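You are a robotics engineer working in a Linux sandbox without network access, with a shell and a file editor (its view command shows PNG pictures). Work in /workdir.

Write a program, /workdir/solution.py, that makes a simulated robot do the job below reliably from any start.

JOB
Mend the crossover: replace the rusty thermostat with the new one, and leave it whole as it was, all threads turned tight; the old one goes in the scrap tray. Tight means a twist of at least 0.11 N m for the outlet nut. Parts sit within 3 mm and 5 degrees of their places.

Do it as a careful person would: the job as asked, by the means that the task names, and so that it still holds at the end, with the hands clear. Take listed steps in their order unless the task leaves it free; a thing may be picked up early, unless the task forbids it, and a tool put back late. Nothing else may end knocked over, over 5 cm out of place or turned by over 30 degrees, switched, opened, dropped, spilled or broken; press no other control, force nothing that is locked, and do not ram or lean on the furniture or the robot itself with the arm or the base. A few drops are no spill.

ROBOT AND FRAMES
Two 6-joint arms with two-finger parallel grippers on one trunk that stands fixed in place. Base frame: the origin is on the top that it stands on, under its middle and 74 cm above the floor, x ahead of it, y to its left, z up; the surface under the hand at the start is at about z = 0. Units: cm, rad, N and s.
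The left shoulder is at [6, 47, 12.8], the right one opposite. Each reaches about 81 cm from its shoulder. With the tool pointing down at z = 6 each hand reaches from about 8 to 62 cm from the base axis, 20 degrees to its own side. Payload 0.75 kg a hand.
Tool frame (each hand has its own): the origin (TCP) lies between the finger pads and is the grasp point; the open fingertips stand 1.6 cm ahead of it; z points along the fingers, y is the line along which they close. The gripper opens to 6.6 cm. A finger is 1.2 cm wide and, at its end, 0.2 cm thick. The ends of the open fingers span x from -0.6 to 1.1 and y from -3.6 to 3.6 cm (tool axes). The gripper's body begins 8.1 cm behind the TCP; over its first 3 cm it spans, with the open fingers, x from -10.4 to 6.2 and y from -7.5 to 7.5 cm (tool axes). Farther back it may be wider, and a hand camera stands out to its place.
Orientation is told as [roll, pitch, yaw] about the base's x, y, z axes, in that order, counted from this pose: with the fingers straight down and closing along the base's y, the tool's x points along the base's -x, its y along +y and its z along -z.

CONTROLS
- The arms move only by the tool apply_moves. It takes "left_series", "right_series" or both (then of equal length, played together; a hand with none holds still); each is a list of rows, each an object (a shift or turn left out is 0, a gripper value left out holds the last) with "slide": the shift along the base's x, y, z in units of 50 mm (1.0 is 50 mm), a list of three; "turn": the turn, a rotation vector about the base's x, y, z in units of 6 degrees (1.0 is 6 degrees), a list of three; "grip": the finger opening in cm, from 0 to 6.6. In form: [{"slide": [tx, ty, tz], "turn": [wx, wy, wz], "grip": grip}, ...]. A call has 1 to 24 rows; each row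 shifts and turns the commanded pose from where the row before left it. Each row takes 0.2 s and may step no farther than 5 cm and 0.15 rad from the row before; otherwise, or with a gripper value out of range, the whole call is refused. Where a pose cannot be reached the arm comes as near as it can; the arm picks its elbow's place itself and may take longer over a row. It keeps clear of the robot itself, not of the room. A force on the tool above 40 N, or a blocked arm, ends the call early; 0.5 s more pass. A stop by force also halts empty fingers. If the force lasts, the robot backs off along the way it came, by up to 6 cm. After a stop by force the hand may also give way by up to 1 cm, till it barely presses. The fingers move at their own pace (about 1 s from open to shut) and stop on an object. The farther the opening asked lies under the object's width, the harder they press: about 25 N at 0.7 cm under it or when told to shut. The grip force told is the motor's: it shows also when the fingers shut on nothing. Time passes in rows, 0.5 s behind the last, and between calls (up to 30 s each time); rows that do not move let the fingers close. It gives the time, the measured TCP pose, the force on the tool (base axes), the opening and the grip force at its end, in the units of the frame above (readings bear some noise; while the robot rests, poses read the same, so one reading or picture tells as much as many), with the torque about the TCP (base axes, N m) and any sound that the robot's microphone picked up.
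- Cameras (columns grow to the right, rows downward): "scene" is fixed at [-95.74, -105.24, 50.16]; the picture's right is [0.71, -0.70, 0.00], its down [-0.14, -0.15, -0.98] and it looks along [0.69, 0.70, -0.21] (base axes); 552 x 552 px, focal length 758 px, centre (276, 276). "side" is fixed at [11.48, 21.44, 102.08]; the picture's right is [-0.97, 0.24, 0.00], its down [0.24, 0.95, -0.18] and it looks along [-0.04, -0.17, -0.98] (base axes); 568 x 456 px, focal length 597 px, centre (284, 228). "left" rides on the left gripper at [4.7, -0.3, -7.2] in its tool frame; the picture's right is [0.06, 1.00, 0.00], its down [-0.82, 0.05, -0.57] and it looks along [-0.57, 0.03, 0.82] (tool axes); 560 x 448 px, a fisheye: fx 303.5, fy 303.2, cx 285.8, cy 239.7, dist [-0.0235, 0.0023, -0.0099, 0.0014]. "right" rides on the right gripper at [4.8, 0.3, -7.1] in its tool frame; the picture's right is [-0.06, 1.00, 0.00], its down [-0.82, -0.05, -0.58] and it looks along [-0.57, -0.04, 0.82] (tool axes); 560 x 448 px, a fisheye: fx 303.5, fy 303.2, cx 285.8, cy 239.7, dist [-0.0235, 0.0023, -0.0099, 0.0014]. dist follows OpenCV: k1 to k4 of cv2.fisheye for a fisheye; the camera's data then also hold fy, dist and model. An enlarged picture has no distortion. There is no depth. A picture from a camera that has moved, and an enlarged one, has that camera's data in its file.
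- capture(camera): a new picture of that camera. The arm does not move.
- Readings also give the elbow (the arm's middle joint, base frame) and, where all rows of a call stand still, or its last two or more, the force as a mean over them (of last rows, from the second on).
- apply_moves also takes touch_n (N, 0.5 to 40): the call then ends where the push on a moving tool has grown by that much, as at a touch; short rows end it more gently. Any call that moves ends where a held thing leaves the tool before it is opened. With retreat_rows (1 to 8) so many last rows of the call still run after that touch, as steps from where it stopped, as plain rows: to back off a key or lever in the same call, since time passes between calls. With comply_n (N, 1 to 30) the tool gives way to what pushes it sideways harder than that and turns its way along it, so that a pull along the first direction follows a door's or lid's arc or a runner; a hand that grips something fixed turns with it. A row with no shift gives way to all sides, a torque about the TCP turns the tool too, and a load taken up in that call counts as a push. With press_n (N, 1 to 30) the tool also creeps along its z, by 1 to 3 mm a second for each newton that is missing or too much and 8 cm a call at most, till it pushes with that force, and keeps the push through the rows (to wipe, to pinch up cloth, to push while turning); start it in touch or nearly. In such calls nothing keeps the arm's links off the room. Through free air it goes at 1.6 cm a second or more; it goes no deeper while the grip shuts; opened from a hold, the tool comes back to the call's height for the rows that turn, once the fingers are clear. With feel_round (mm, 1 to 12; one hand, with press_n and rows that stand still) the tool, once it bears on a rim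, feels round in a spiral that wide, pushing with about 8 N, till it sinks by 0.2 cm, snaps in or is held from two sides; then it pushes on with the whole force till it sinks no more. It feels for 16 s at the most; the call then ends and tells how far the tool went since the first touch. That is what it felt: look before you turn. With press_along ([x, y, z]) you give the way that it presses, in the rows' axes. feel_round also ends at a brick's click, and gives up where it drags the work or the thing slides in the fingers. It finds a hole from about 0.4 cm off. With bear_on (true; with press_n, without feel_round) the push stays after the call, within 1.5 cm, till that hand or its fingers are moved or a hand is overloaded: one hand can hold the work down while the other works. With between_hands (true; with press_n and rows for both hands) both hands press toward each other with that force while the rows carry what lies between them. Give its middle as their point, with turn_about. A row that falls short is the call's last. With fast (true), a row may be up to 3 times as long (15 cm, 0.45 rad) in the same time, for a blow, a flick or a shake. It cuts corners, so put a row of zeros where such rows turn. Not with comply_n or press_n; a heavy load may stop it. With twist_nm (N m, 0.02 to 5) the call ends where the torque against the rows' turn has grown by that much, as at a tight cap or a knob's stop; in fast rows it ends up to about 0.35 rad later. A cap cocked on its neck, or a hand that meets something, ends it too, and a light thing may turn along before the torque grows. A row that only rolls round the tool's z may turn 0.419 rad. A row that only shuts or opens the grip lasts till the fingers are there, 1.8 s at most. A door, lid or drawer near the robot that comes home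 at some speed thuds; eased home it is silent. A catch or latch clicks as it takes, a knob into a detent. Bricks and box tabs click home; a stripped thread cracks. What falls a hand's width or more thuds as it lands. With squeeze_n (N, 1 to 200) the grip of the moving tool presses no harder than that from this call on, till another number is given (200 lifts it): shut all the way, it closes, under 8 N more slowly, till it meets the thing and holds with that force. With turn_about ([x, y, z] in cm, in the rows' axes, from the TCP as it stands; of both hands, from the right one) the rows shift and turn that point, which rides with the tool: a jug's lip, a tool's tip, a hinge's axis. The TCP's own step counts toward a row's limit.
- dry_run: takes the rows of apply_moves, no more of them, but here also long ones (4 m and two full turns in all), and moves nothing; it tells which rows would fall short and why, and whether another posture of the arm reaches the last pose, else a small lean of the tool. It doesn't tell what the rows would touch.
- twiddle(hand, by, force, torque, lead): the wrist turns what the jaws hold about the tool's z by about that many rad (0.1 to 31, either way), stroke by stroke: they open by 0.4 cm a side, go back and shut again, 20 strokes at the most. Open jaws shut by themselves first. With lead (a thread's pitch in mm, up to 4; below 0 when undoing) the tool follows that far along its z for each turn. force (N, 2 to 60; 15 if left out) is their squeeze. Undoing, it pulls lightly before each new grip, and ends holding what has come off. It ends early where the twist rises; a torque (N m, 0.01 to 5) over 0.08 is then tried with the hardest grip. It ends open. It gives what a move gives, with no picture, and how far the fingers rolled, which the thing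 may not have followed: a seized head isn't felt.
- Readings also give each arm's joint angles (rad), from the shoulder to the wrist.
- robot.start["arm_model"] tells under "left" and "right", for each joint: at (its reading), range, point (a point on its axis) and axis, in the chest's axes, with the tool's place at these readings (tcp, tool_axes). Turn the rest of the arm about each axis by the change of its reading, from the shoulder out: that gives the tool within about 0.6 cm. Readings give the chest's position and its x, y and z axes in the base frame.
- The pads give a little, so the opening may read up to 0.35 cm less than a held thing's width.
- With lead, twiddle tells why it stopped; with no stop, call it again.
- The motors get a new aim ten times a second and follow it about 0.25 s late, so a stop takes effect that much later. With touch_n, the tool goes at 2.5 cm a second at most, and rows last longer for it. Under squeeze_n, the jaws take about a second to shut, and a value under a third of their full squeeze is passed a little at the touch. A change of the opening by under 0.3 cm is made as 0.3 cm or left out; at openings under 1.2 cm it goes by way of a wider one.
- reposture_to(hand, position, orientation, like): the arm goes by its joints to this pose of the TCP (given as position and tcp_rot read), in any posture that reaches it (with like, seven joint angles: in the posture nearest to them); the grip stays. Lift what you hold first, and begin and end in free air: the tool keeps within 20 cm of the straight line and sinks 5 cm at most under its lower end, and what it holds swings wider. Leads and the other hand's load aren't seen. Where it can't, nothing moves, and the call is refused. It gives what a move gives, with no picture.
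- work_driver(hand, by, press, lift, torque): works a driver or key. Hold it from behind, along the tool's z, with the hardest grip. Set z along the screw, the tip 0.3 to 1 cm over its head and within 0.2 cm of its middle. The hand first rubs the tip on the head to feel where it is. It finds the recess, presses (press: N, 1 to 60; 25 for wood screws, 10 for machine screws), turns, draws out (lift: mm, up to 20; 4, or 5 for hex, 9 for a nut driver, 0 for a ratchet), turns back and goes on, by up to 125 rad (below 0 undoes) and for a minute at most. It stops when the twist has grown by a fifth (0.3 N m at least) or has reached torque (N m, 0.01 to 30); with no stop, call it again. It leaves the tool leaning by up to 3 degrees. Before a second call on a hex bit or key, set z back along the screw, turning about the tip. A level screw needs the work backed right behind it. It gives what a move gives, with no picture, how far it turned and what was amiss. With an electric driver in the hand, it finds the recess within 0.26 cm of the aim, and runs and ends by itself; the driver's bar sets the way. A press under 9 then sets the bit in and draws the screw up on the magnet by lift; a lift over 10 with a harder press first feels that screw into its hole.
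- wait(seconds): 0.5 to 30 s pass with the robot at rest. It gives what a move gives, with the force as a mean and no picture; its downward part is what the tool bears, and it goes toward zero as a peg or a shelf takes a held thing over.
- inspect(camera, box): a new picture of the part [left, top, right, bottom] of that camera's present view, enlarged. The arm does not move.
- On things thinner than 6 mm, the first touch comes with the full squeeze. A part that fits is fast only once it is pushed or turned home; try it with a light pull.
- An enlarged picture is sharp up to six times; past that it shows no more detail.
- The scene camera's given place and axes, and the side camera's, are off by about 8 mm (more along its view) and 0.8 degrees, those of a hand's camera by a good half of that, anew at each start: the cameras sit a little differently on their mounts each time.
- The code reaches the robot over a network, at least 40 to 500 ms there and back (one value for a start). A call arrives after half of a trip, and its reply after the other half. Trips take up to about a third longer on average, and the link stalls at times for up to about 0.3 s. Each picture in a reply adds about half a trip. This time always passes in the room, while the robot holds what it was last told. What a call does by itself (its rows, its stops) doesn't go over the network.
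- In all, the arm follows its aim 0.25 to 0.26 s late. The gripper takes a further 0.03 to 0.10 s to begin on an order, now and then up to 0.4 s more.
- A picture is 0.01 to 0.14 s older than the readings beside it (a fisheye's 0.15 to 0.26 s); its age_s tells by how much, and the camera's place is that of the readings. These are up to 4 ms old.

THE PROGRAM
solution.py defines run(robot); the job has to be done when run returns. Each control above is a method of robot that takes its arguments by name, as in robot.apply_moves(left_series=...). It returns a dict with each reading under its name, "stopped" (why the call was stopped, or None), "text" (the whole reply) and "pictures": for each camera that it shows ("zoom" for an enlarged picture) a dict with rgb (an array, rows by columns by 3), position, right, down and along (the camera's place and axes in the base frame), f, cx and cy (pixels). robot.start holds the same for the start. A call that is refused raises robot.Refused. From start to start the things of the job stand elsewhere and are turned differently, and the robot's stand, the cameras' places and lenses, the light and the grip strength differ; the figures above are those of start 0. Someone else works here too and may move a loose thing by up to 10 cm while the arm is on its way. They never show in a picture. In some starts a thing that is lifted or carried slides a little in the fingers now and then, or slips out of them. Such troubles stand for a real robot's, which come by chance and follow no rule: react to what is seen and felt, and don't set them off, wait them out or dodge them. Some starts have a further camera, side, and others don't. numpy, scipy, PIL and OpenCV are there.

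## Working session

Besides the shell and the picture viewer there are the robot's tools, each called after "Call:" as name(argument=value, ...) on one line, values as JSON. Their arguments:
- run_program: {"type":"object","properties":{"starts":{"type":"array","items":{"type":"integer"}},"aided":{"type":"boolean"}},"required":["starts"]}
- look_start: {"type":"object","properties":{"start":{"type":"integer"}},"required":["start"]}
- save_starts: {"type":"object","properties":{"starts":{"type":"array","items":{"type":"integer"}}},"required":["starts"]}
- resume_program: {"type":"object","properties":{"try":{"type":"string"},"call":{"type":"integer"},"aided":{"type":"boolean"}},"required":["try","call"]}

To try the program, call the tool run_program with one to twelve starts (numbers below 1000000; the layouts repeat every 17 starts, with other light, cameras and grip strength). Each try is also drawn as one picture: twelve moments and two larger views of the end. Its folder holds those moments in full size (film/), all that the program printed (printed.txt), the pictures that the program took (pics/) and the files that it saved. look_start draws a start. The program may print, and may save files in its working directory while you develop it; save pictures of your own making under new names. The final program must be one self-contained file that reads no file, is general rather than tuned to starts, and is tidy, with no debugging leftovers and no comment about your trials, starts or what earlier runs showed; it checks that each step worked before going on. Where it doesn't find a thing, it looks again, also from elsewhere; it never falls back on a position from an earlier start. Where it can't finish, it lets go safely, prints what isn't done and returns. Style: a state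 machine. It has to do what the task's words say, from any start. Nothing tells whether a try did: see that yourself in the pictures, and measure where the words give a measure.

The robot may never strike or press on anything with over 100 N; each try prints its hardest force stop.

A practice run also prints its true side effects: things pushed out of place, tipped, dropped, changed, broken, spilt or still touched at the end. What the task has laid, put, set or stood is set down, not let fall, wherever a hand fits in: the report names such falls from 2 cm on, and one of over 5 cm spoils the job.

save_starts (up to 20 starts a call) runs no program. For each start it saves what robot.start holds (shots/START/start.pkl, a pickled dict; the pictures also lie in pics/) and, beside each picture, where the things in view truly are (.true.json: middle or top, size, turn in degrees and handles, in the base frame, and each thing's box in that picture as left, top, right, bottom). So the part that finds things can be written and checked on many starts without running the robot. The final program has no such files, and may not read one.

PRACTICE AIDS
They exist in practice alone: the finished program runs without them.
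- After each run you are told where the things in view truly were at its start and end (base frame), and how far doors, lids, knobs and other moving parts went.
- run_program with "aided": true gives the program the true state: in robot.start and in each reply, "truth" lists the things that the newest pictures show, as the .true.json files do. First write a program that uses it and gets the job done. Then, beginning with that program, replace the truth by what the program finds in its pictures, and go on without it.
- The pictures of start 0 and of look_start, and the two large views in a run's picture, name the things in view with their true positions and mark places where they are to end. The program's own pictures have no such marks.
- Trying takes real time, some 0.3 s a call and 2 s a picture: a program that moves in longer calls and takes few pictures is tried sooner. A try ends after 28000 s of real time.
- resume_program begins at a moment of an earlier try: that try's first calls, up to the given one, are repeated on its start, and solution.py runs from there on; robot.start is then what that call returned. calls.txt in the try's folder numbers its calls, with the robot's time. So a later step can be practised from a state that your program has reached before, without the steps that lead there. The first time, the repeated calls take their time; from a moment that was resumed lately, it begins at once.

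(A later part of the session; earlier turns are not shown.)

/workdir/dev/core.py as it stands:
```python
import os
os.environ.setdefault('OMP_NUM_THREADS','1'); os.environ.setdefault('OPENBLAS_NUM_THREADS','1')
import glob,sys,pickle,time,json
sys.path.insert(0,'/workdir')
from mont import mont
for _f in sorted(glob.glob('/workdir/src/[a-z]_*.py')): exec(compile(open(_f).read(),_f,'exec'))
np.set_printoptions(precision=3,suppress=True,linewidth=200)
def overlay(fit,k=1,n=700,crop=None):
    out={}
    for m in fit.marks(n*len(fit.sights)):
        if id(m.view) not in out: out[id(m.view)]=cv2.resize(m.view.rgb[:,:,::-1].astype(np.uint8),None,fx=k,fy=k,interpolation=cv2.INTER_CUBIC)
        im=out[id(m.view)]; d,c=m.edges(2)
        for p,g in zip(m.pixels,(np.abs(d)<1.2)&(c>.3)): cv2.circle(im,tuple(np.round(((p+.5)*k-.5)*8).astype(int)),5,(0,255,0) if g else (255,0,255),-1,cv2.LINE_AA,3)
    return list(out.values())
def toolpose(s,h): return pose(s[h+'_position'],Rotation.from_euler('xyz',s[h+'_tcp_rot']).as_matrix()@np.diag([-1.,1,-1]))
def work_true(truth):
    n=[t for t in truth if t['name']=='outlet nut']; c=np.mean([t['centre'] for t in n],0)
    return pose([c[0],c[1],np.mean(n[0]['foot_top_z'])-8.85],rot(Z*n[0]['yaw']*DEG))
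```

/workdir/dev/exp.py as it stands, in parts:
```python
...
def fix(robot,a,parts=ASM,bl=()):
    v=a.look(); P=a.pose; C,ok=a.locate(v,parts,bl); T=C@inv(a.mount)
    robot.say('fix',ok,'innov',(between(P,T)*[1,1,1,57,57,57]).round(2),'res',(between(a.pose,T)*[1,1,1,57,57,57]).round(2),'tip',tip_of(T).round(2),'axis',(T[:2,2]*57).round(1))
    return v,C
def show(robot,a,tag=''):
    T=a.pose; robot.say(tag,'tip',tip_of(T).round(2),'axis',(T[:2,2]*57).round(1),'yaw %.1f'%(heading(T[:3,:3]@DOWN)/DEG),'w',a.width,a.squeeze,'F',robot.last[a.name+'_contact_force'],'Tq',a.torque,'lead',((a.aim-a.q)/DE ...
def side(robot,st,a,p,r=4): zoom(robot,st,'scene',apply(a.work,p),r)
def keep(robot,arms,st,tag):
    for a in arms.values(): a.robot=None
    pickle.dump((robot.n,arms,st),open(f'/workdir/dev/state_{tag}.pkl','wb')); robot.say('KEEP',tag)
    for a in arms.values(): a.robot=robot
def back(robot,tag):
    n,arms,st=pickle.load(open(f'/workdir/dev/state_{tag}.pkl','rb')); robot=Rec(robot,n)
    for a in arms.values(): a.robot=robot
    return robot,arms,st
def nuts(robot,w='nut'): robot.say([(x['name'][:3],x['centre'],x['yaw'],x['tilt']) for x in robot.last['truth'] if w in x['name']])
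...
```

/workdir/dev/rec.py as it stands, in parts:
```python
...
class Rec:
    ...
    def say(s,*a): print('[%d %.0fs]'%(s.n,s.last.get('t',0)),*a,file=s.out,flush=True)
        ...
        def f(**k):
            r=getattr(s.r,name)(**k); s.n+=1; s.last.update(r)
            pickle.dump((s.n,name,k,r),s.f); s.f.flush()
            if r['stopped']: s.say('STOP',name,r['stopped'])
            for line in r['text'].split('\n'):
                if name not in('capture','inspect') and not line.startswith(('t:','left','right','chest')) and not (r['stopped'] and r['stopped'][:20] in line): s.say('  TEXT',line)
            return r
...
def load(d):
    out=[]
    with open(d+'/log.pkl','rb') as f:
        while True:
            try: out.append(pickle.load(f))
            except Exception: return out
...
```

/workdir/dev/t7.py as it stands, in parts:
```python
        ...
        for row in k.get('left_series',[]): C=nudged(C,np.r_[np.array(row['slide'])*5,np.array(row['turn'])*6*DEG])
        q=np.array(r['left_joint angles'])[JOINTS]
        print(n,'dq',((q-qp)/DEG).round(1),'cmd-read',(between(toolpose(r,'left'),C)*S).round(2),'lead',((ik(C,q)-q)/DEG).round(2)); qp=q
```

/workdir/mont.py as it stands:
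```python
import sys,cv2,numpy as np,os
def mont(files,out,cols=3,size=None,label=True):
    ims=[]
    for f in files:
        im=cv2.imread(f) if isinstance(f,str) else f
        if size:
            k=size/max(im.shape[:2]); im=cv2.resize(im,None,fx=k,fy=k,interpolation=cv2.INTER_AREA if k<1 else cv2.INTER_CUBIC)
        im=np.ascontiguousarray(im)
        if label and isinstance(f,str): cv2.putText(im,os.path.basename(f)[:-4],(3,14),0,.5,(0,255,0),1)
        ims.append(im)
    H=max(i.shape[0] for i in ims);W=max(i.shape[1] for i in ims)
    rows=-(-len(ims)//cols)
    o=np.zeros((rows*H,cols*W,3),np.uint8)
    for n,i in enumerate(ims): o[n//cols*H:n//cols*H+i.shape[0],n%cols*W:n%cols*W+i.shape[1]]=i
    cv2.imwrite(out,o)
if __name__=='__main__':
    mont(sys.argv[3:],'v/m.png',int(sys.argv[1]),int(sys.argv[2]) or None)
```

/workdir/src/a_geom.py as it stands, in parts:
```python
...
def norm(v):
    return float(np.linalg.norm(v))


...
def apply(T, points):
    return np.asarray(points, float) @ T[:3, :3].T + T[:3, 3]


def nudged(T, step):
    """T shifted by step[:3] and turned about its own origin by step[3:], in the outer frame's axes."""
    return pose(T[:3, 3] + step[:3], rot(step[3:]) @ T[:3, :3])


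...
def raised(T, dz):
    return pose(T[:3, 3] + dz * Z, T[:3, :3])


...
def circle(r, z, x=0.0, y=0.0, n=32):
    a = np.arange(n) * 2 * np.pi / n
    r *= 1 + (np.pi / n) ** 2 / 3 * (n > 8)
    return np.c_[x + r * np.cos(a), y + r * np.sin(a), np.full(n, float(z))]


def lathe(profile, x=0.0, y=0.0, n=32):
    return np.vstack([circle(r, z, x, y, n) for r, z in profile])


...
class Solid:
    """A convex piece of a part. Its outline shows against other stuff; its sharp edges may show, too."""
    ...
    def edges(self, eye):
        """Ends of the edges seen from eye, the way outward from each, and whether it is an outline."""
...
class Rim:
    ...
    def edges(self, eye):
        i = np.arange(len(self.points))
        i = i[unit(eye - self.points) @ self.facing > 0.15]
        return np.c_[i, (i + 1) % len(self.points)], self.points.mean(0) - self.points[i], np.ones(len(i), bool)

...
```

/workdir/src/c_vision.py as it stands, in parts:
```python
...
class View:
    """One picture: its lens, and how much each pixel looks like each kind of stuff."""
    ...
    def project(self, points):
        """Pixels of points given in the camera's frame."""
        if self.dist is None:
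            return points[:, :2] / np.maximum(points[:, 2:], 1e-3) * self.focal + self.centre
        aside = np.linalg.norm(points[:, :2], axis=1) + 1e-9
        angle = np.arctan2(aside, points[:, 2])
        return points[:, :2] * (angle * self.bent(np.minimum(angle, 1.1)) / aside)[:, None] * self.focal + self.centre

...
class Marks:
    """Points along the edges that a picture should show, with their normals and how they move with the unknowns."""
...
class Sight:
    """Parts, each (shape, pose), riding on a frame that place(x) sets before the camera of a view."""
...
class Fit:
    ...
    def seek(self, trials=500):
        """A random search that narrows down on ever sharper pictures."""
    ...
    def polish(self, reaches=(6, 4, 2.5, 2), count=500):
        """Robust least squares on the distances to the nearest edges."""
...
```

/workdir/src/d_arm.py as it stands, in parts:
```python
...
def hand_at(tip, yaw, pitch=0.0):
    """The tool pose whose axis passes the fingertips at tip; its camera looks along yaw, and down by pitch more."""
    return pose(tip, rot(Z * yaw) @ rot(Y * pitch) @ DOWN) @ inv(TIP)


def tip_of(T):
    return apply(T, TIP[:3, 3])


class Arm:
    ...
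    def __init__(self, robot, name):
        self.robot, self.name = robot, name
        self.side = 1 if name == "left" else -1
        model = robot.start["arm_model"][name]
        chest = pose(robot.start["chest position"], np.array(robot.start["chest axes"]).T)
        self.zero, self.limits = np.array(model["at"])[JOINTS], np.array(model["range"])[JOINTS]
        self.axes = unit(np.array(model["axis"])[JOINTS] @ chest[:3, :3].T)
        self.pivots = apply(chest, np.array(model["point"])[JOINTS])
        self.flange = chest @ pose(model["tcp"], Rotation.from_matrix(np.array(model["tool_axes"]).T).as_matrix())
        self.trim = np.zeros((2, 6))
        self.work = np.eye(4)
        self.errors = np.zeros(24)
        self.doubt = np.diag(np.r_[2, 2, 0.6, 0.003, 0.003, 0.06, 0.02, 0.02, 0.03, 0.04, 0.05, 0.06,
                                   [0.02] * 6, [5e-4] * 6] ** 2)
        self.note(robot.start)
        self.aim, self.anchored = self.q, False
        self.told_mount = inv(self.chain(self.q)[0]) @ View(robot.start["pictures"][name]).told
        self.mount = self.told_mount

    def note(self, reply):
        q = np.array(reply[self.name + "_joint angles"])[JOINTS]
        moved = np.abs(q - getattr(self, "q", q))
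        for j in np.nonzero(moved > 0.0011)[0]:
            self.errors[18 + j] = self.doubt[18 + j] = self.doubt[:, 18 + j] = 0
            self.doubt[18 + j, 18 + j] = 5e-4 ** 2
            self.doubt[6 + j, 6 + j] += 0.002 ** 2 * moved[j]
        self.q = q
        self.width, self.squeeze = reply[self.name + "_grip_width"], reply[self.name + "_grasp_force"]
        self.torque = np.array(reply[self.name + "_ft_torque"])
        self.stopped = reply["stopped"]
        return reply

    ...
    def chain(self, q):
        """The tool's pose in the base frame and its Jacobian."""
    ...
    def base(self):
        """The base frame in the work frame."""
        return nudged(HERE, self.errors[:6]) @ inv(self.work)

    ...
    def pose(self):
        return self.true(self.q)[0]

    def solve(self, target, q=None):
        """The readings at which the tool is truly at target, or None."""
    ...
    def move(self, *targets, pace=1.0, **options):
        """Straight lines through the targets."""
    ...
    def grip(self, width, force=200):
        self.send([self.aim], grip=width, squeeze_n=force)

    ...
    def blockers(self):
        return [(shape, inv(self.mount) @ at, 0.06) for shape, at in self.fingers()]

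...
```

View /workdir/v/m.png

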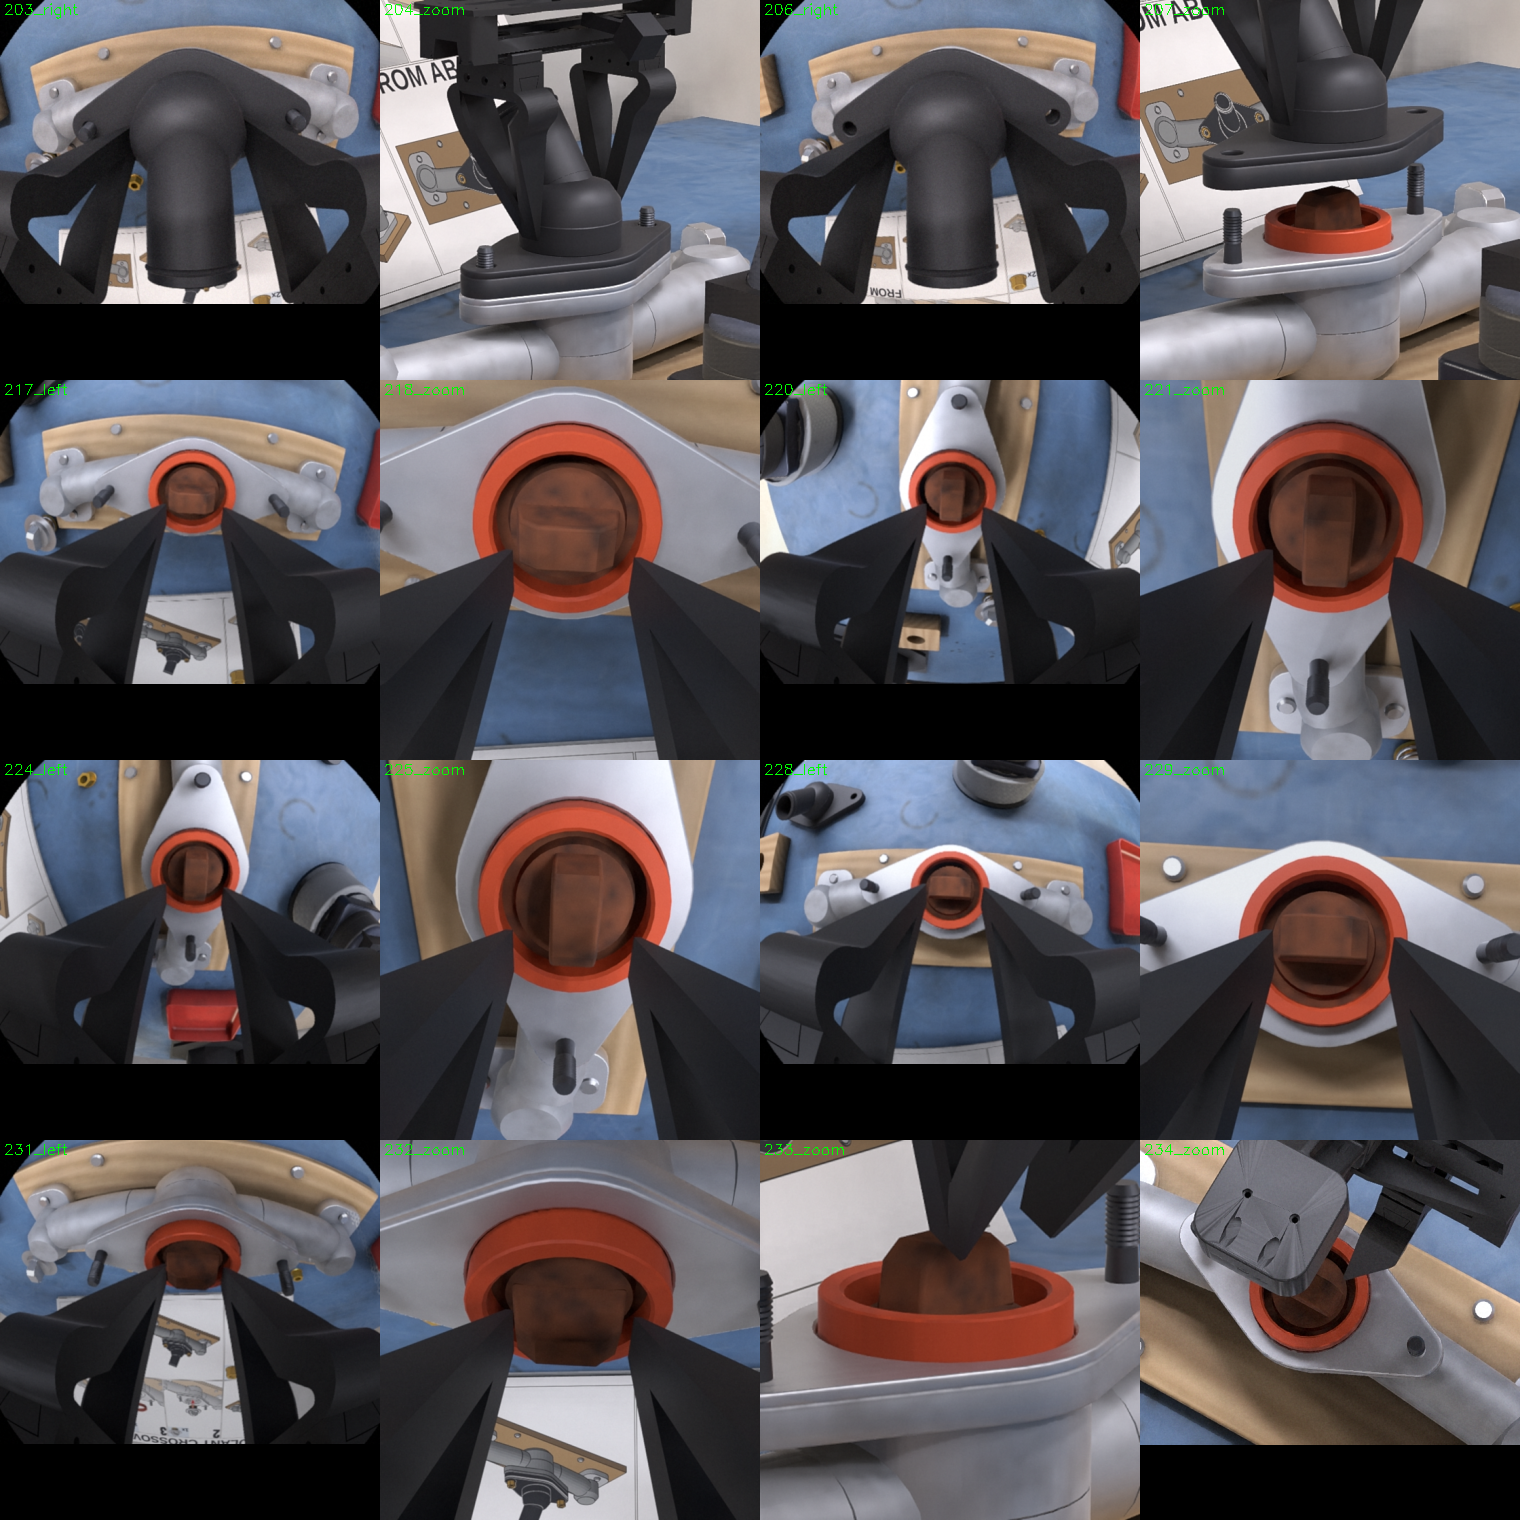

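```bash
cd /workdir && cat >> dev/exp.py <<'E'
C=[(CROSSOVER,HERE)]
def home(a): a.move(raised(a.pose,20-tip_of(a.pose)[2]),a.base@hand_at((22,a.side*28,24),-a.side*1.0))
def where(robot,a,w):
    t=[x for x in robot.last['truth'] if w in x['name']][0]; return inv(a.work)@pose(t['centre'],rot(Z*t['yaw']*DEG))
E
cat > solution.py <<'E'
import sys; sys.path.insert(0,'/workdir/dev')
from exp import *
def run(robot):
    robot,arms,st=back(robot,'open2'); a=arms['left']; b=arms['right']
    def views(a,c,h=0,ys=(90,0,180)):
        for p,yaw,pitch in [((0,0,11),y,0) for y in ys]+[((0,1,12),90,33),((0,-1,10.5),90,-30)]:
            a.move(hand_at(np.add(p,c),yaw*DEG,pitch*DEG),grip=6.6); fix(robot,a,C); robot.inspect(camera=a.name,box=[170,90,400,320])
    a.move(hand_at((0,0,12),90*DEG),hand_at((-.35,2.4,10),0),grip=1.4); fix(robot,a,C)
    a.move(hand_at((-.35,2.4,7.25),0),pace=.3); show(robot,a); a.grip(0); show(robot,a,'ring'); fix(robot,a,C); side(robot,st,a,(0,0,8),4); nuts(robot,'seal')
    a.move(raised(a.pose,3.5),pace=.3); fix(robot,a,C); side(robot,st,a,(0,0,9),4); nuts(robot,'seal')
    a.move(raised(a.pose,1),hand_at((-20,-12,12),0),hand_at((-20,-12,2),0)); a.move(hand_at((-20,-12,.4),0),pace=.3); show(robot,a); a.grip(1.6); a.move(raised(a.pose,4)); fix(robot,a,C); nuts(robot,'seal')
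    a.move(raised(a.pose,8)); views(a,(0,0,0),ys=(90,0))
    a.move(hand_at((-.35,0,10),0),grip=2.4); fix(robot,a,C)
    a.move(hand_at((-.35,0,7.7),0),pace=.3); a.grip(0); show(robot,a,'old'); fix(robot,a,C)
    a.move(raised(a.pose,6),pace=.3); show(robot,a); fix(robot,a,C); side(robot,st,a,(0,0,11.5),4.5); nuts(robot,'rusty')
    a.move(hand_at((-29,-1.4,14),0)); fix(robot,a,C); a.move(hand_at((-29,-1.4,6),0)); a.move(hand_at((-29,-1.4,3.7),0),pace=.3); show(robot,a); nuts(robot,'rusty'); a.grip(2.6); a.move(raised(a.pose,6)); fix(robot,a,C); nuts(robot,'rusty')
    views(a,(-29,-1.4,-2),ys=(90,0))
    a.move(hand_at((-29,0,14),0)); views(a,(0,0,0),ys=(90,0)); home(a)
    keep(robot,arms,st,'empty')
    N=where(robot,b,'new'); robot.say(N); views(b,N[:3,3]-[0,0,6.5],ys=(90,180,30))
    keep(robot,arms,st,'empty2')
E
```

```text
(no output)
```

Call:
resume_program(try="017_start15", call=195, aided=true)

```text
start 15: the program ran to its end; ended at 487 s after 90 calls; force stops 0; side effects: none; picture: runs/018_start15/film.png
truly, at the start (base frame, cm): new thermostat middle [25.2, -21.7, 2.0], turned -10.0 degrees; water outlet middle [17.6, -3.8, 10.9], turned -86.0 degrees; outlet nut middle [16.6, 1.8, 8.4], turned -86.0 degrees; outlet nut middle [17.4, -9.4, 8.4], turned -86.0 degrees; scrap top [11.4, 24.9, 0.0], turned -86.0 degrees; thermostat leaflet middle [45.2, -5.2, 12.8], turned -78.0 degrees; thermostat holder middle [14.4, -31.1, 1.2], turned -86.0 degrees; scrap tray middle [11.4, 24.9, 1.3], turned -86.0 degrees
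truly, at the end (base frame, cm): new thermostat middle [25.2, -21.7, 2.0], turned -10.0 degrees; outlet seal middle [1.1, 15.3, 0.1], turned -102.0 degrees; water outlet middle [6.4, -22.7, 3.9], turned -86.0 degrees; outlet nut middle [26.4, 10.8, 0.1], turned 175.0 degrees; outlet nut middle [28.0, -10.2, 0.1], turned 14.0 degrees; rusty thermostat middle [13.6, 24.7, 2.4], turned -86.0 degrees; scrap top [11.4, 24.9, 0.0], turned -86.0 degrees; thermostat holder middle [14.4, -31.1, 1.2], turned -86.0 degrees; thermostat leaflet middle [45.2, -5.2, 12.8], turned -78.0 degrees; scrap tray middle [11.4, 24.9, 1.3], turned -86.0 degrees
```

```bash
cd /workdir && cat runs/018_start*/dev.txt | grep -v 'fix True' | sed 's/Tq \[[^]]*\]//; s/res \[[^]]*\]//' | cut -c1-170; ls runs/018_start15/pics/*.png | tail -60 | xargs -n1 basename | tr '\n' ' '
```

```text
[198 342s]  tip [-0.45  2.32  7.32] axis [-0.3  0.2] yaw 0.2 w 1.4 0.1 F [-1.4, 0.4, 4.9]  lead [-0.2 -1.3 -0.5  0.3 -0.2 -0.5]
[199 344s] ring tip [-0.36  2.29  7.32] axis [-0.1  0.1] yaw 0.7 w 0.64 33.0 F [-0.4, -0.2, -0.3]  lead [-0.2 -1.3 -0.5  0.1  0.  -0.9]
[201 344s] [('out', [16.9, -3.8, 6.9], -89.0, 0)]
[204 347s] [('out', [16.8, -3.2, 10.2], -101.0, 2)]
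[207 357s]  tip [-20.06 -12.07   0.28] axis [-0.2 -0.1] yaw 0.1 w 0.48 33.2 F [-0.6, 1.6, -0.1]  lead [-0.1 -0.9 -0.5 -0.1  0.2 -0.1]
[210 359s] fix False innov [ 0.  0.  0. -0.  0. -0.]  tip [-20.   -12.13   3.98] axis [-0.2  0.1]
[210 359s] [('out', [1.1, 15.3, 0.1], -102.0, 0)]
[227 389s] old tip [-0.46  0.01  7.52] axis [-0.3 -0.1] yaw -0.0 w 1.2 33.3 F [-1.6, 6.5, 0.2]  lead [-0.  -1.4 -0.7  0.   0.1  0.1]
[229 393s]  tip [-0.58  0.03 13.08] axis [-0.7 -0.1] yaw -0.1 w 1.2 32.9 F [-2.0, 7.4, -4.6]  lead [-0.1 -1.5 -1.   0.1  0.4 -0. ]
[233 395s] [('rus', [17.0, -3.7, 11.9], -86.0, 1)]
[236 402s] fix False innov [ 0.  0.  0. -0. -0.  0.]  tip [-29.13  -1.51  13.77] axis [-0.5 -0.1]
[238 407s]  tip [-29.14  -1.51   3.59] axis [-0.3 -0. ] yaw -0.1 w 1.2 33.7 F [0.1, 1.8, -2.0]  lead [-0.3 -0.4 -0.7  0.1  0.2 -0.1]
[238 407s] [('rus', [13.6, 24.7, 2.4], -86.0, 0)]
[241 410s] [('rus', [13.6, 24.7, 2.4], -86.0, 0)]
[269 463s] KEEP empty
[269 463s] [[ 0.242 -0.97   0.    18.428]
 [ 0.97   0.242  0.     6.931]
 [ 0.     0.     1.     2.4  ]
 [ 0.     0.     0.     1.   ]]
[285 487s] KEEP empty2
236_zoom.png 238_left.png 241_left.png 242_zoom.png 245_left.png 246_zoom.png 252_left.png 256_left.png 257_zoom.png 259_left.png 260_zoom.png 262_left.png 263_zoom.png 265_left.png 266_zoom.png 268_left.png 272_left.png 274_left.png 276_left.png 277_zoom.png 280_left.png 286_left.png 288_left.png 289_zoom.png 291_left.png 292_zoom.png 294_left.png 295_zoom.png 297_left.png 298_zoom.png 303_left.png 304_zoom.png 306_left.png 307_zoom.png 309_left.png 310_zoom.png 312_left.png 313_zoom.png 318_right.png 319_zoom.png 321_right.png 322_zoom.png 325_right.png 326_zoom.png 328_right.png 329_zoom.png 332_right.png 333_zoom.png 
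```

```bash
cd /workdir/runs/018_start15/pics && F=""; for n in 241_left 242_zoom 245_left 246_zoom 252_left 257_zoom 274_left 277_zoom 286_left 298_zoom 304_zoom 310_zoom 319_zoom 322_zoom 329_zoom 333_zoom; do F="$F $PWD/$n.png"; done; cd /workdir; python3 mont.py 4 370 $F
```

```text
(no output)
```

View /workdir/v/m.png

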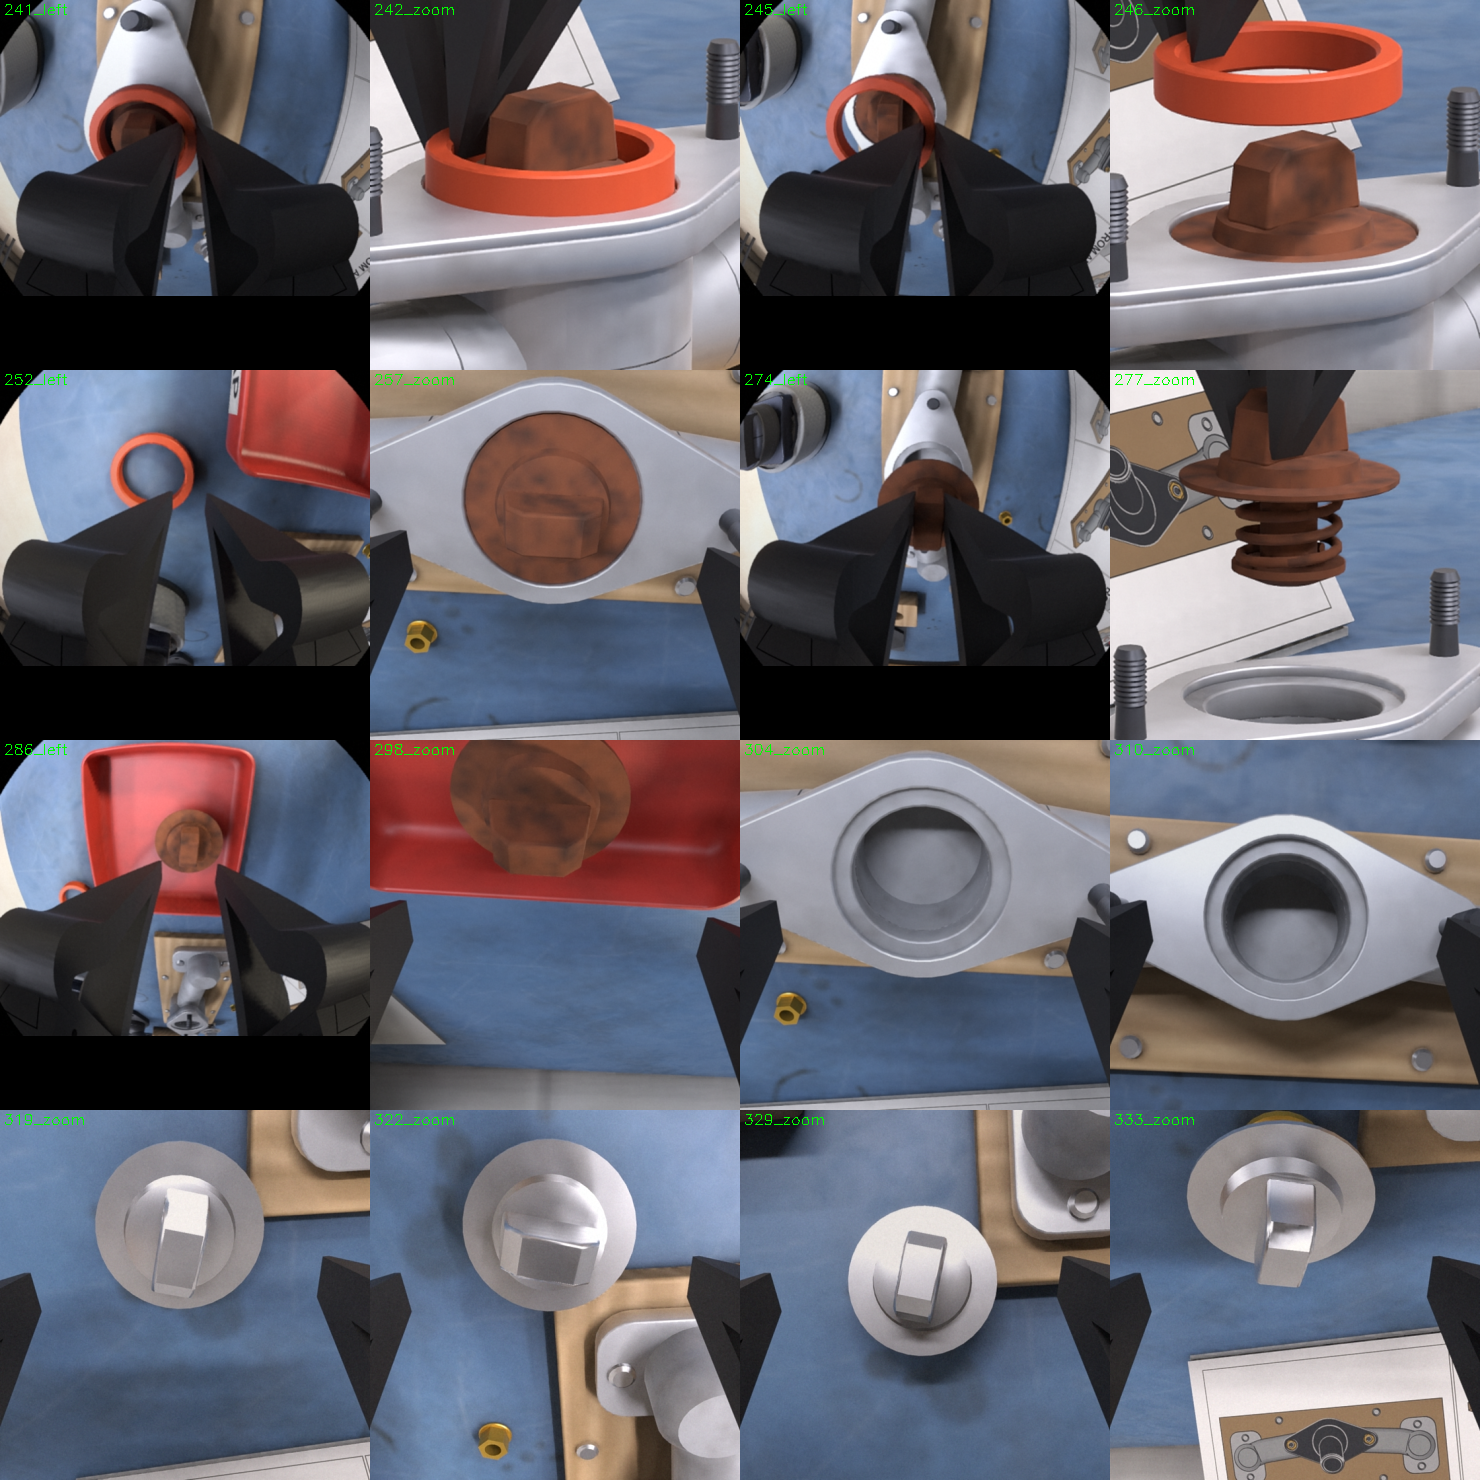

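```bash
cd /workdir
cat > dev/dims.py <<'E'
"""fit shape parameters: shapes are lists of Solid/Rim whose point counts do not change with the parameters"""
import sys; sys.path.insert(0,'/workdir/dev')
from exp import *
def pic(run,name):
    j=json.load(open(f'/workdir/runs/{run}/pics/{name}.json')); j['rgb']=cv2.imread(f'/workdir/runs/{run}/pics/{name}.png')[:,:,::-1]; return j
def segs(shape,T,view):
    out=[]
    for s in shape:
        if s.shown:
            e,o,_=s.edges(inv(T)[:3,3]); A,B=s.points[e[:,0]],s.points[e[:,1]]
            for k in range(3): out.append(np.c_[view.project(apply(T,A+(B-A)*k/3)),view.project(apply(T,A+(B-A)*(k+1)/3))])
    return np.vstack(out)
def cross(m,S):
    d=S[:,2:]-S[:,:2]; w=S[None,:,:2]-m.pixels[:,None]; n=m.normal[:,None]; den=n[...,0]*d[:,1]-n[...,1]*d[:,0]+1e-12
    t=(w[...,0]*d[:,1]-w[...,1]*d[:,0])/den; u=(w[...,0]*n[...,1]-w[...,1]*n[...,0])/den
    t=np.where((u>-.1)&(u<1.1)&(np.abs(den)>.9*np.linalg.norm(d,axis=1)),t,99); return t[np.arange(len(t)),np.abs(t).argmin(1)]
def dims(make,P,shots,fixed=(),reaches=(10,7,5,4,3,2.5,2)):
    """shots: [view,T(part in cam),blockers]"""
    keys=[k for k in P if k not in fixed]; n=len(keys); sc=np.repeat([.3,.03],3)
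    for reach in reaches:
        N=n+6*len(shots); H=np.eye(N); g=np.zeros(N); shape=make(**P); var=[make(**{**P,k:P[k]+1e-3}) for k in keys]; hit=[]
        for i,(v,T,bl) in enumerate(shots):
            m=Marks(Sight(v,[(shape,HERE)],lambda x:nudged(T,sc*x),bl),np.zeros(6),500); d,c=m.edges(reach); t0=cross(m,segs(shape,T,v))
            J=np.zeros((len(d),N)); J[:,n+6*i:n+6*i+6]=m.across
            for k in range(n): J[:,k]=(cross(m,segs(var[k],T,v))-t0)/1e-3*.05
            w=c/(1+(d/max(.8,reach*.4))**2)**2*(np.abs(J[:,:n]).max(1)<12); H+=J.T@(J*w[:,None]); g+=J.T@(w*d); hit.append(np.mean((abs(d)<1.2)&(c>.3)))
        s=np.linalg.solve(H,g)
        for k,key in enumerate(keys): P[key]+=.05*s[k]
        for i,sh in enumerate(shots): sh[1]=nudged(sh[1],sc*s[n+6*i:n+6*i+6])
    print({k:round(float(v),3) for k,v in P.items()},np.round(hit,2))
    return [overlay(Fit([Sight(v,[(make(**P),HERE)],lambda x,T=T:T,bl)],1))[0] for v,T,bl in shots]
def shots_of(run,ns,arms,at=HERE):
    out=[]
    for n,name,k,r in load('/workdir/runs/'+run):
        if 'left_joint angles' in r:
            for a in arms.values(): a.q=np.array(r[a.name+'_joint angles'])[JOINTS]; a.width=r[a.name+'_grip_width']
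        if name=='inspect' and ns[0]<=n<=ns[1] and k['camera'] in arms:
            a=arms[k['camera']]; v=View(r['pictures']['zoom']); Zm=pose((0,0,0),(inv(a.chain(a.q)[0]@a.told_mount)@v.told)[:3,:3])
            out.append([v,inv(a.pose@a.mount@Zm)@at,[(s,inv(Zm)@T,m) for s,T,m in a.blockers()]])
    return out
E
cat > dev/t8.py <<'E'
from dims import *
n,arms,st=pickle.load(open('/workdir/dev/state_empty2.pkl','rb'))
def thermo(R=2.7,z0=2.45,z1=2.6,r1=1.8,r2=1.68,z2=3.05,w=.6,a=1.55,b=1.35,zb=4.35,c=.85,top=4.8,rf=1.45,zf=.25,rb=1.0):
    return [Solid(lathe([(R,z0),(R,z1)],n=40),'metal'),Solid(lathe([(r1,z1),(r2,z2)]),None,creases=True),
      Solid(np.vstack([box((-x,x),(-w,w),[z]) for x,z in((a,z2),(b,zb),(c,top))]),None,creases=True),Solid(lathe([(rb,0),(rf,zf),(rf,z0)]),None)]
import inspect
P={k:v.default for k,v in inspect.signature(thermo).parameters.items()}
S=shots_of('018_start15',(270,290),arms,pose((18.43,6.93,0),rot(Z*76*DEG)))
v=View(pic('018_start15','277_zoom')); S.append([v,inv(v.told)@pose((17,-3.7,9.5),rot(Z*-86*DEG)),[]])
for s in S:
    sc=np.repeat([.2 if s is not S[-1] else .8,.01],3); f=Fit([Sight(s[0],[(thermo(),HERE)],lambda x:nudged(s[1],sc*x),s[2])],6).seek().polish(); s[1]=nudged(s[1],sc*f.x)
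mont(dims(thermo,P,S,('R','top')),'/workdir/v/m.png',3,480)
E
python3 dev/t8.py
```

```text
{'R': 2.7, 'z0': 2.518, 'z1': 2.661, 'r1': 1.803, 'r2': 1.703, 'z2': 3.1, 'w': 0.603, 'a': 1.489, 'b': 1.302, 'zb': 4.4, 'c': 0.801, 'top': 4.8, 'rf': 1.399, 'zf': 0.293, 'rb': 0.724} [0.83 0.84 0.79 0.79 0.8  0.59]
```

View /workdir/v/m.png

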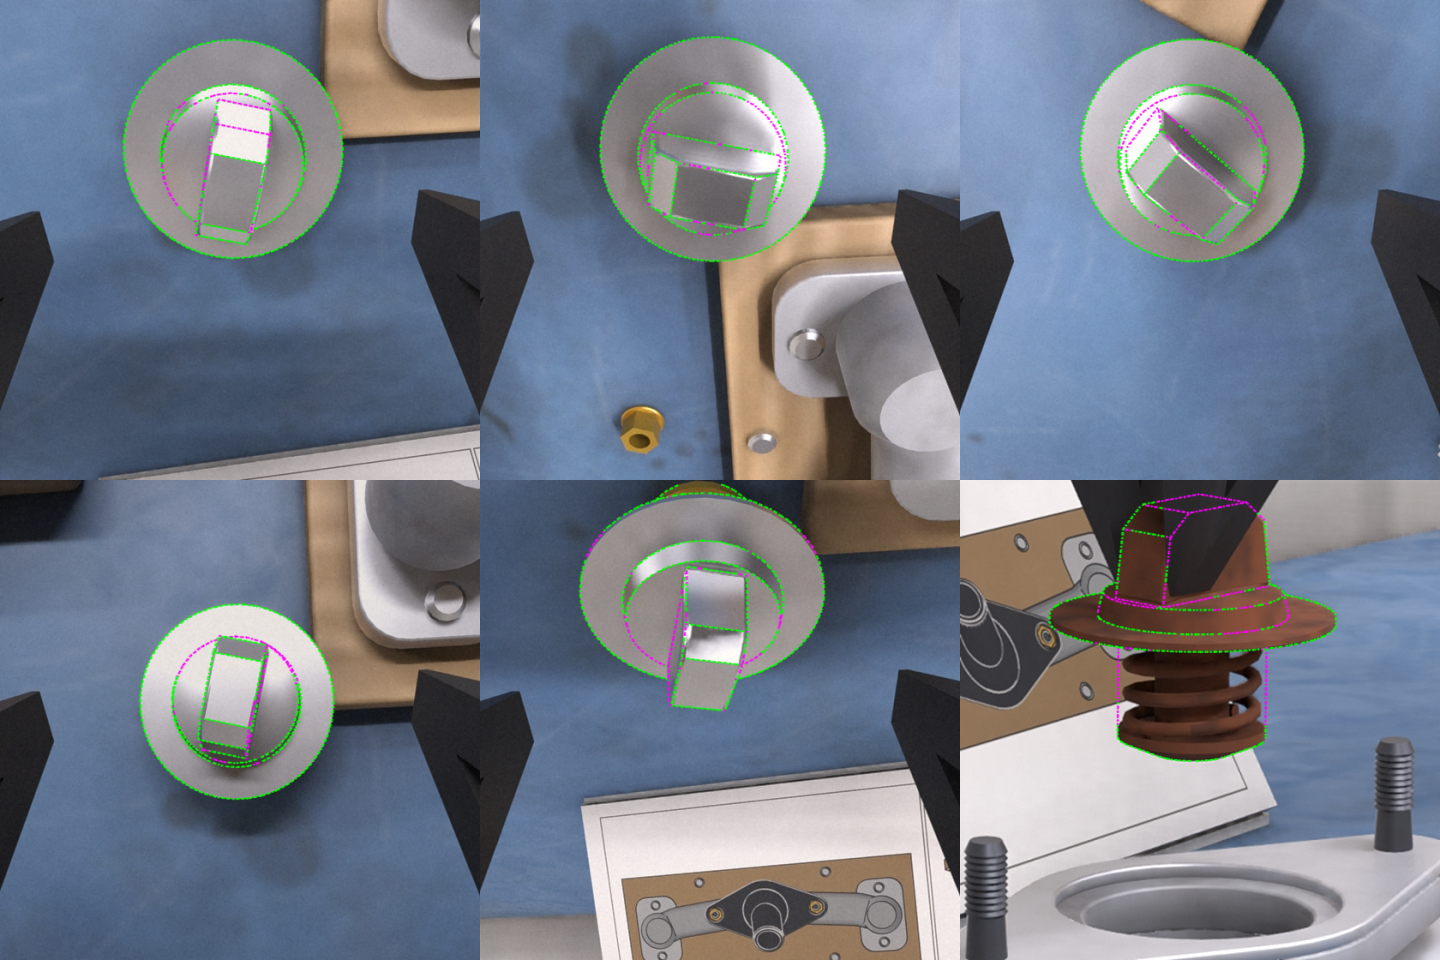

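```bash
cd /workdir && cat > dev/t8.py <<'E'
from dims import *
import inspect
n,arms,st=pickle.load(open('/workdir/dev/state_empty2.pkl','rb'))
D=lambda f:{k:v.default for k,v in inspect.signature(f).parameters.items()}
def top(R=3.49,r=1.19,sx=5.6,zb=5.8,rs=.38,zs=9.05,zt=9.3,rt=.27,rc=2.78,rb=2.2,zc=6.7,ch=.08):
    fl=np.vstack([lathe([(q,zb),(q,7-ch),(q-ch,7)],x,0,n) for q,x,n in((R,0,48),(r,sx,24),(r,-sx,24))])
    return [Solid(fl,'metal'),Rim(circle(rc,7)),Rim(circle(rb,zc))]+[Solid(lathe([(rs,7),(rs,zs),(rt,zt)],s*sx,0,16),'black') for s in(-1,1)]+[s for i,s in enumerate(CROSSOVER) if i!=2]
S=shots_of('018_start15',(255,269),arms); P=D(top)
v=View(pic('018_start15','277_zoom')); S.append([v,inv(v.told)@arms['left'].work,[]])
def pre(S,shape):
  for s in S:
    sc=np.repeat([.2 if s is not S[-1] else .8,.01],3); f=max((Fit([Sight(s[0],[(shape,HERE)],lambda x:nudged(s[1],sc*x),s[2])],6,k).seek().polish() for k in range(3)),key=lambda f:f.match); s[1]=nudged(s[1],sc*f.x)
pre(S,top())
A=dims(top,P,S,('sx',))
def ring(R=2.65,r=2.15,z=7.8,ch=.06): return top(**P)[:1]+top(**P)[3:]+[Solid(lathe([(R,7),(R,z-ch),(R-ch,z)],n=40),'red'),Rim(circle(r,z))]
S=shots_of('017_start15',(178,196),arms); v=View(pic('017_start15','233_zoom')); S.append([v,inv(v.told)@arms['left'].work,[]]); pre(S,ring())
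B=dims(ring,D(ring),S)
mont([A[0],A[3],A[4],B[0],B[4],B[5]],'/workdir/v/m.png',3,480)
E
python3 dev/t8.py
```

```text
{'R': 3.459, 'r': 1.169, 'sx': 5.6, 'zb': 5.859, 'rs': 0.374, 'zs': 9.027, 'zt': 9.207, 'rt': 0.284, 'rc': 2.738, 'rb': 2.2, 'zc': 6.7, 'ch': 0.031} [0.89 0.84 0.76 0.87 0.88]
{'R': 2.68, 'r': 2.12, 'z': 7.835, 'ch': -0.005} [0.77 0.92 0.92 0.87 0.68 0.61]
```

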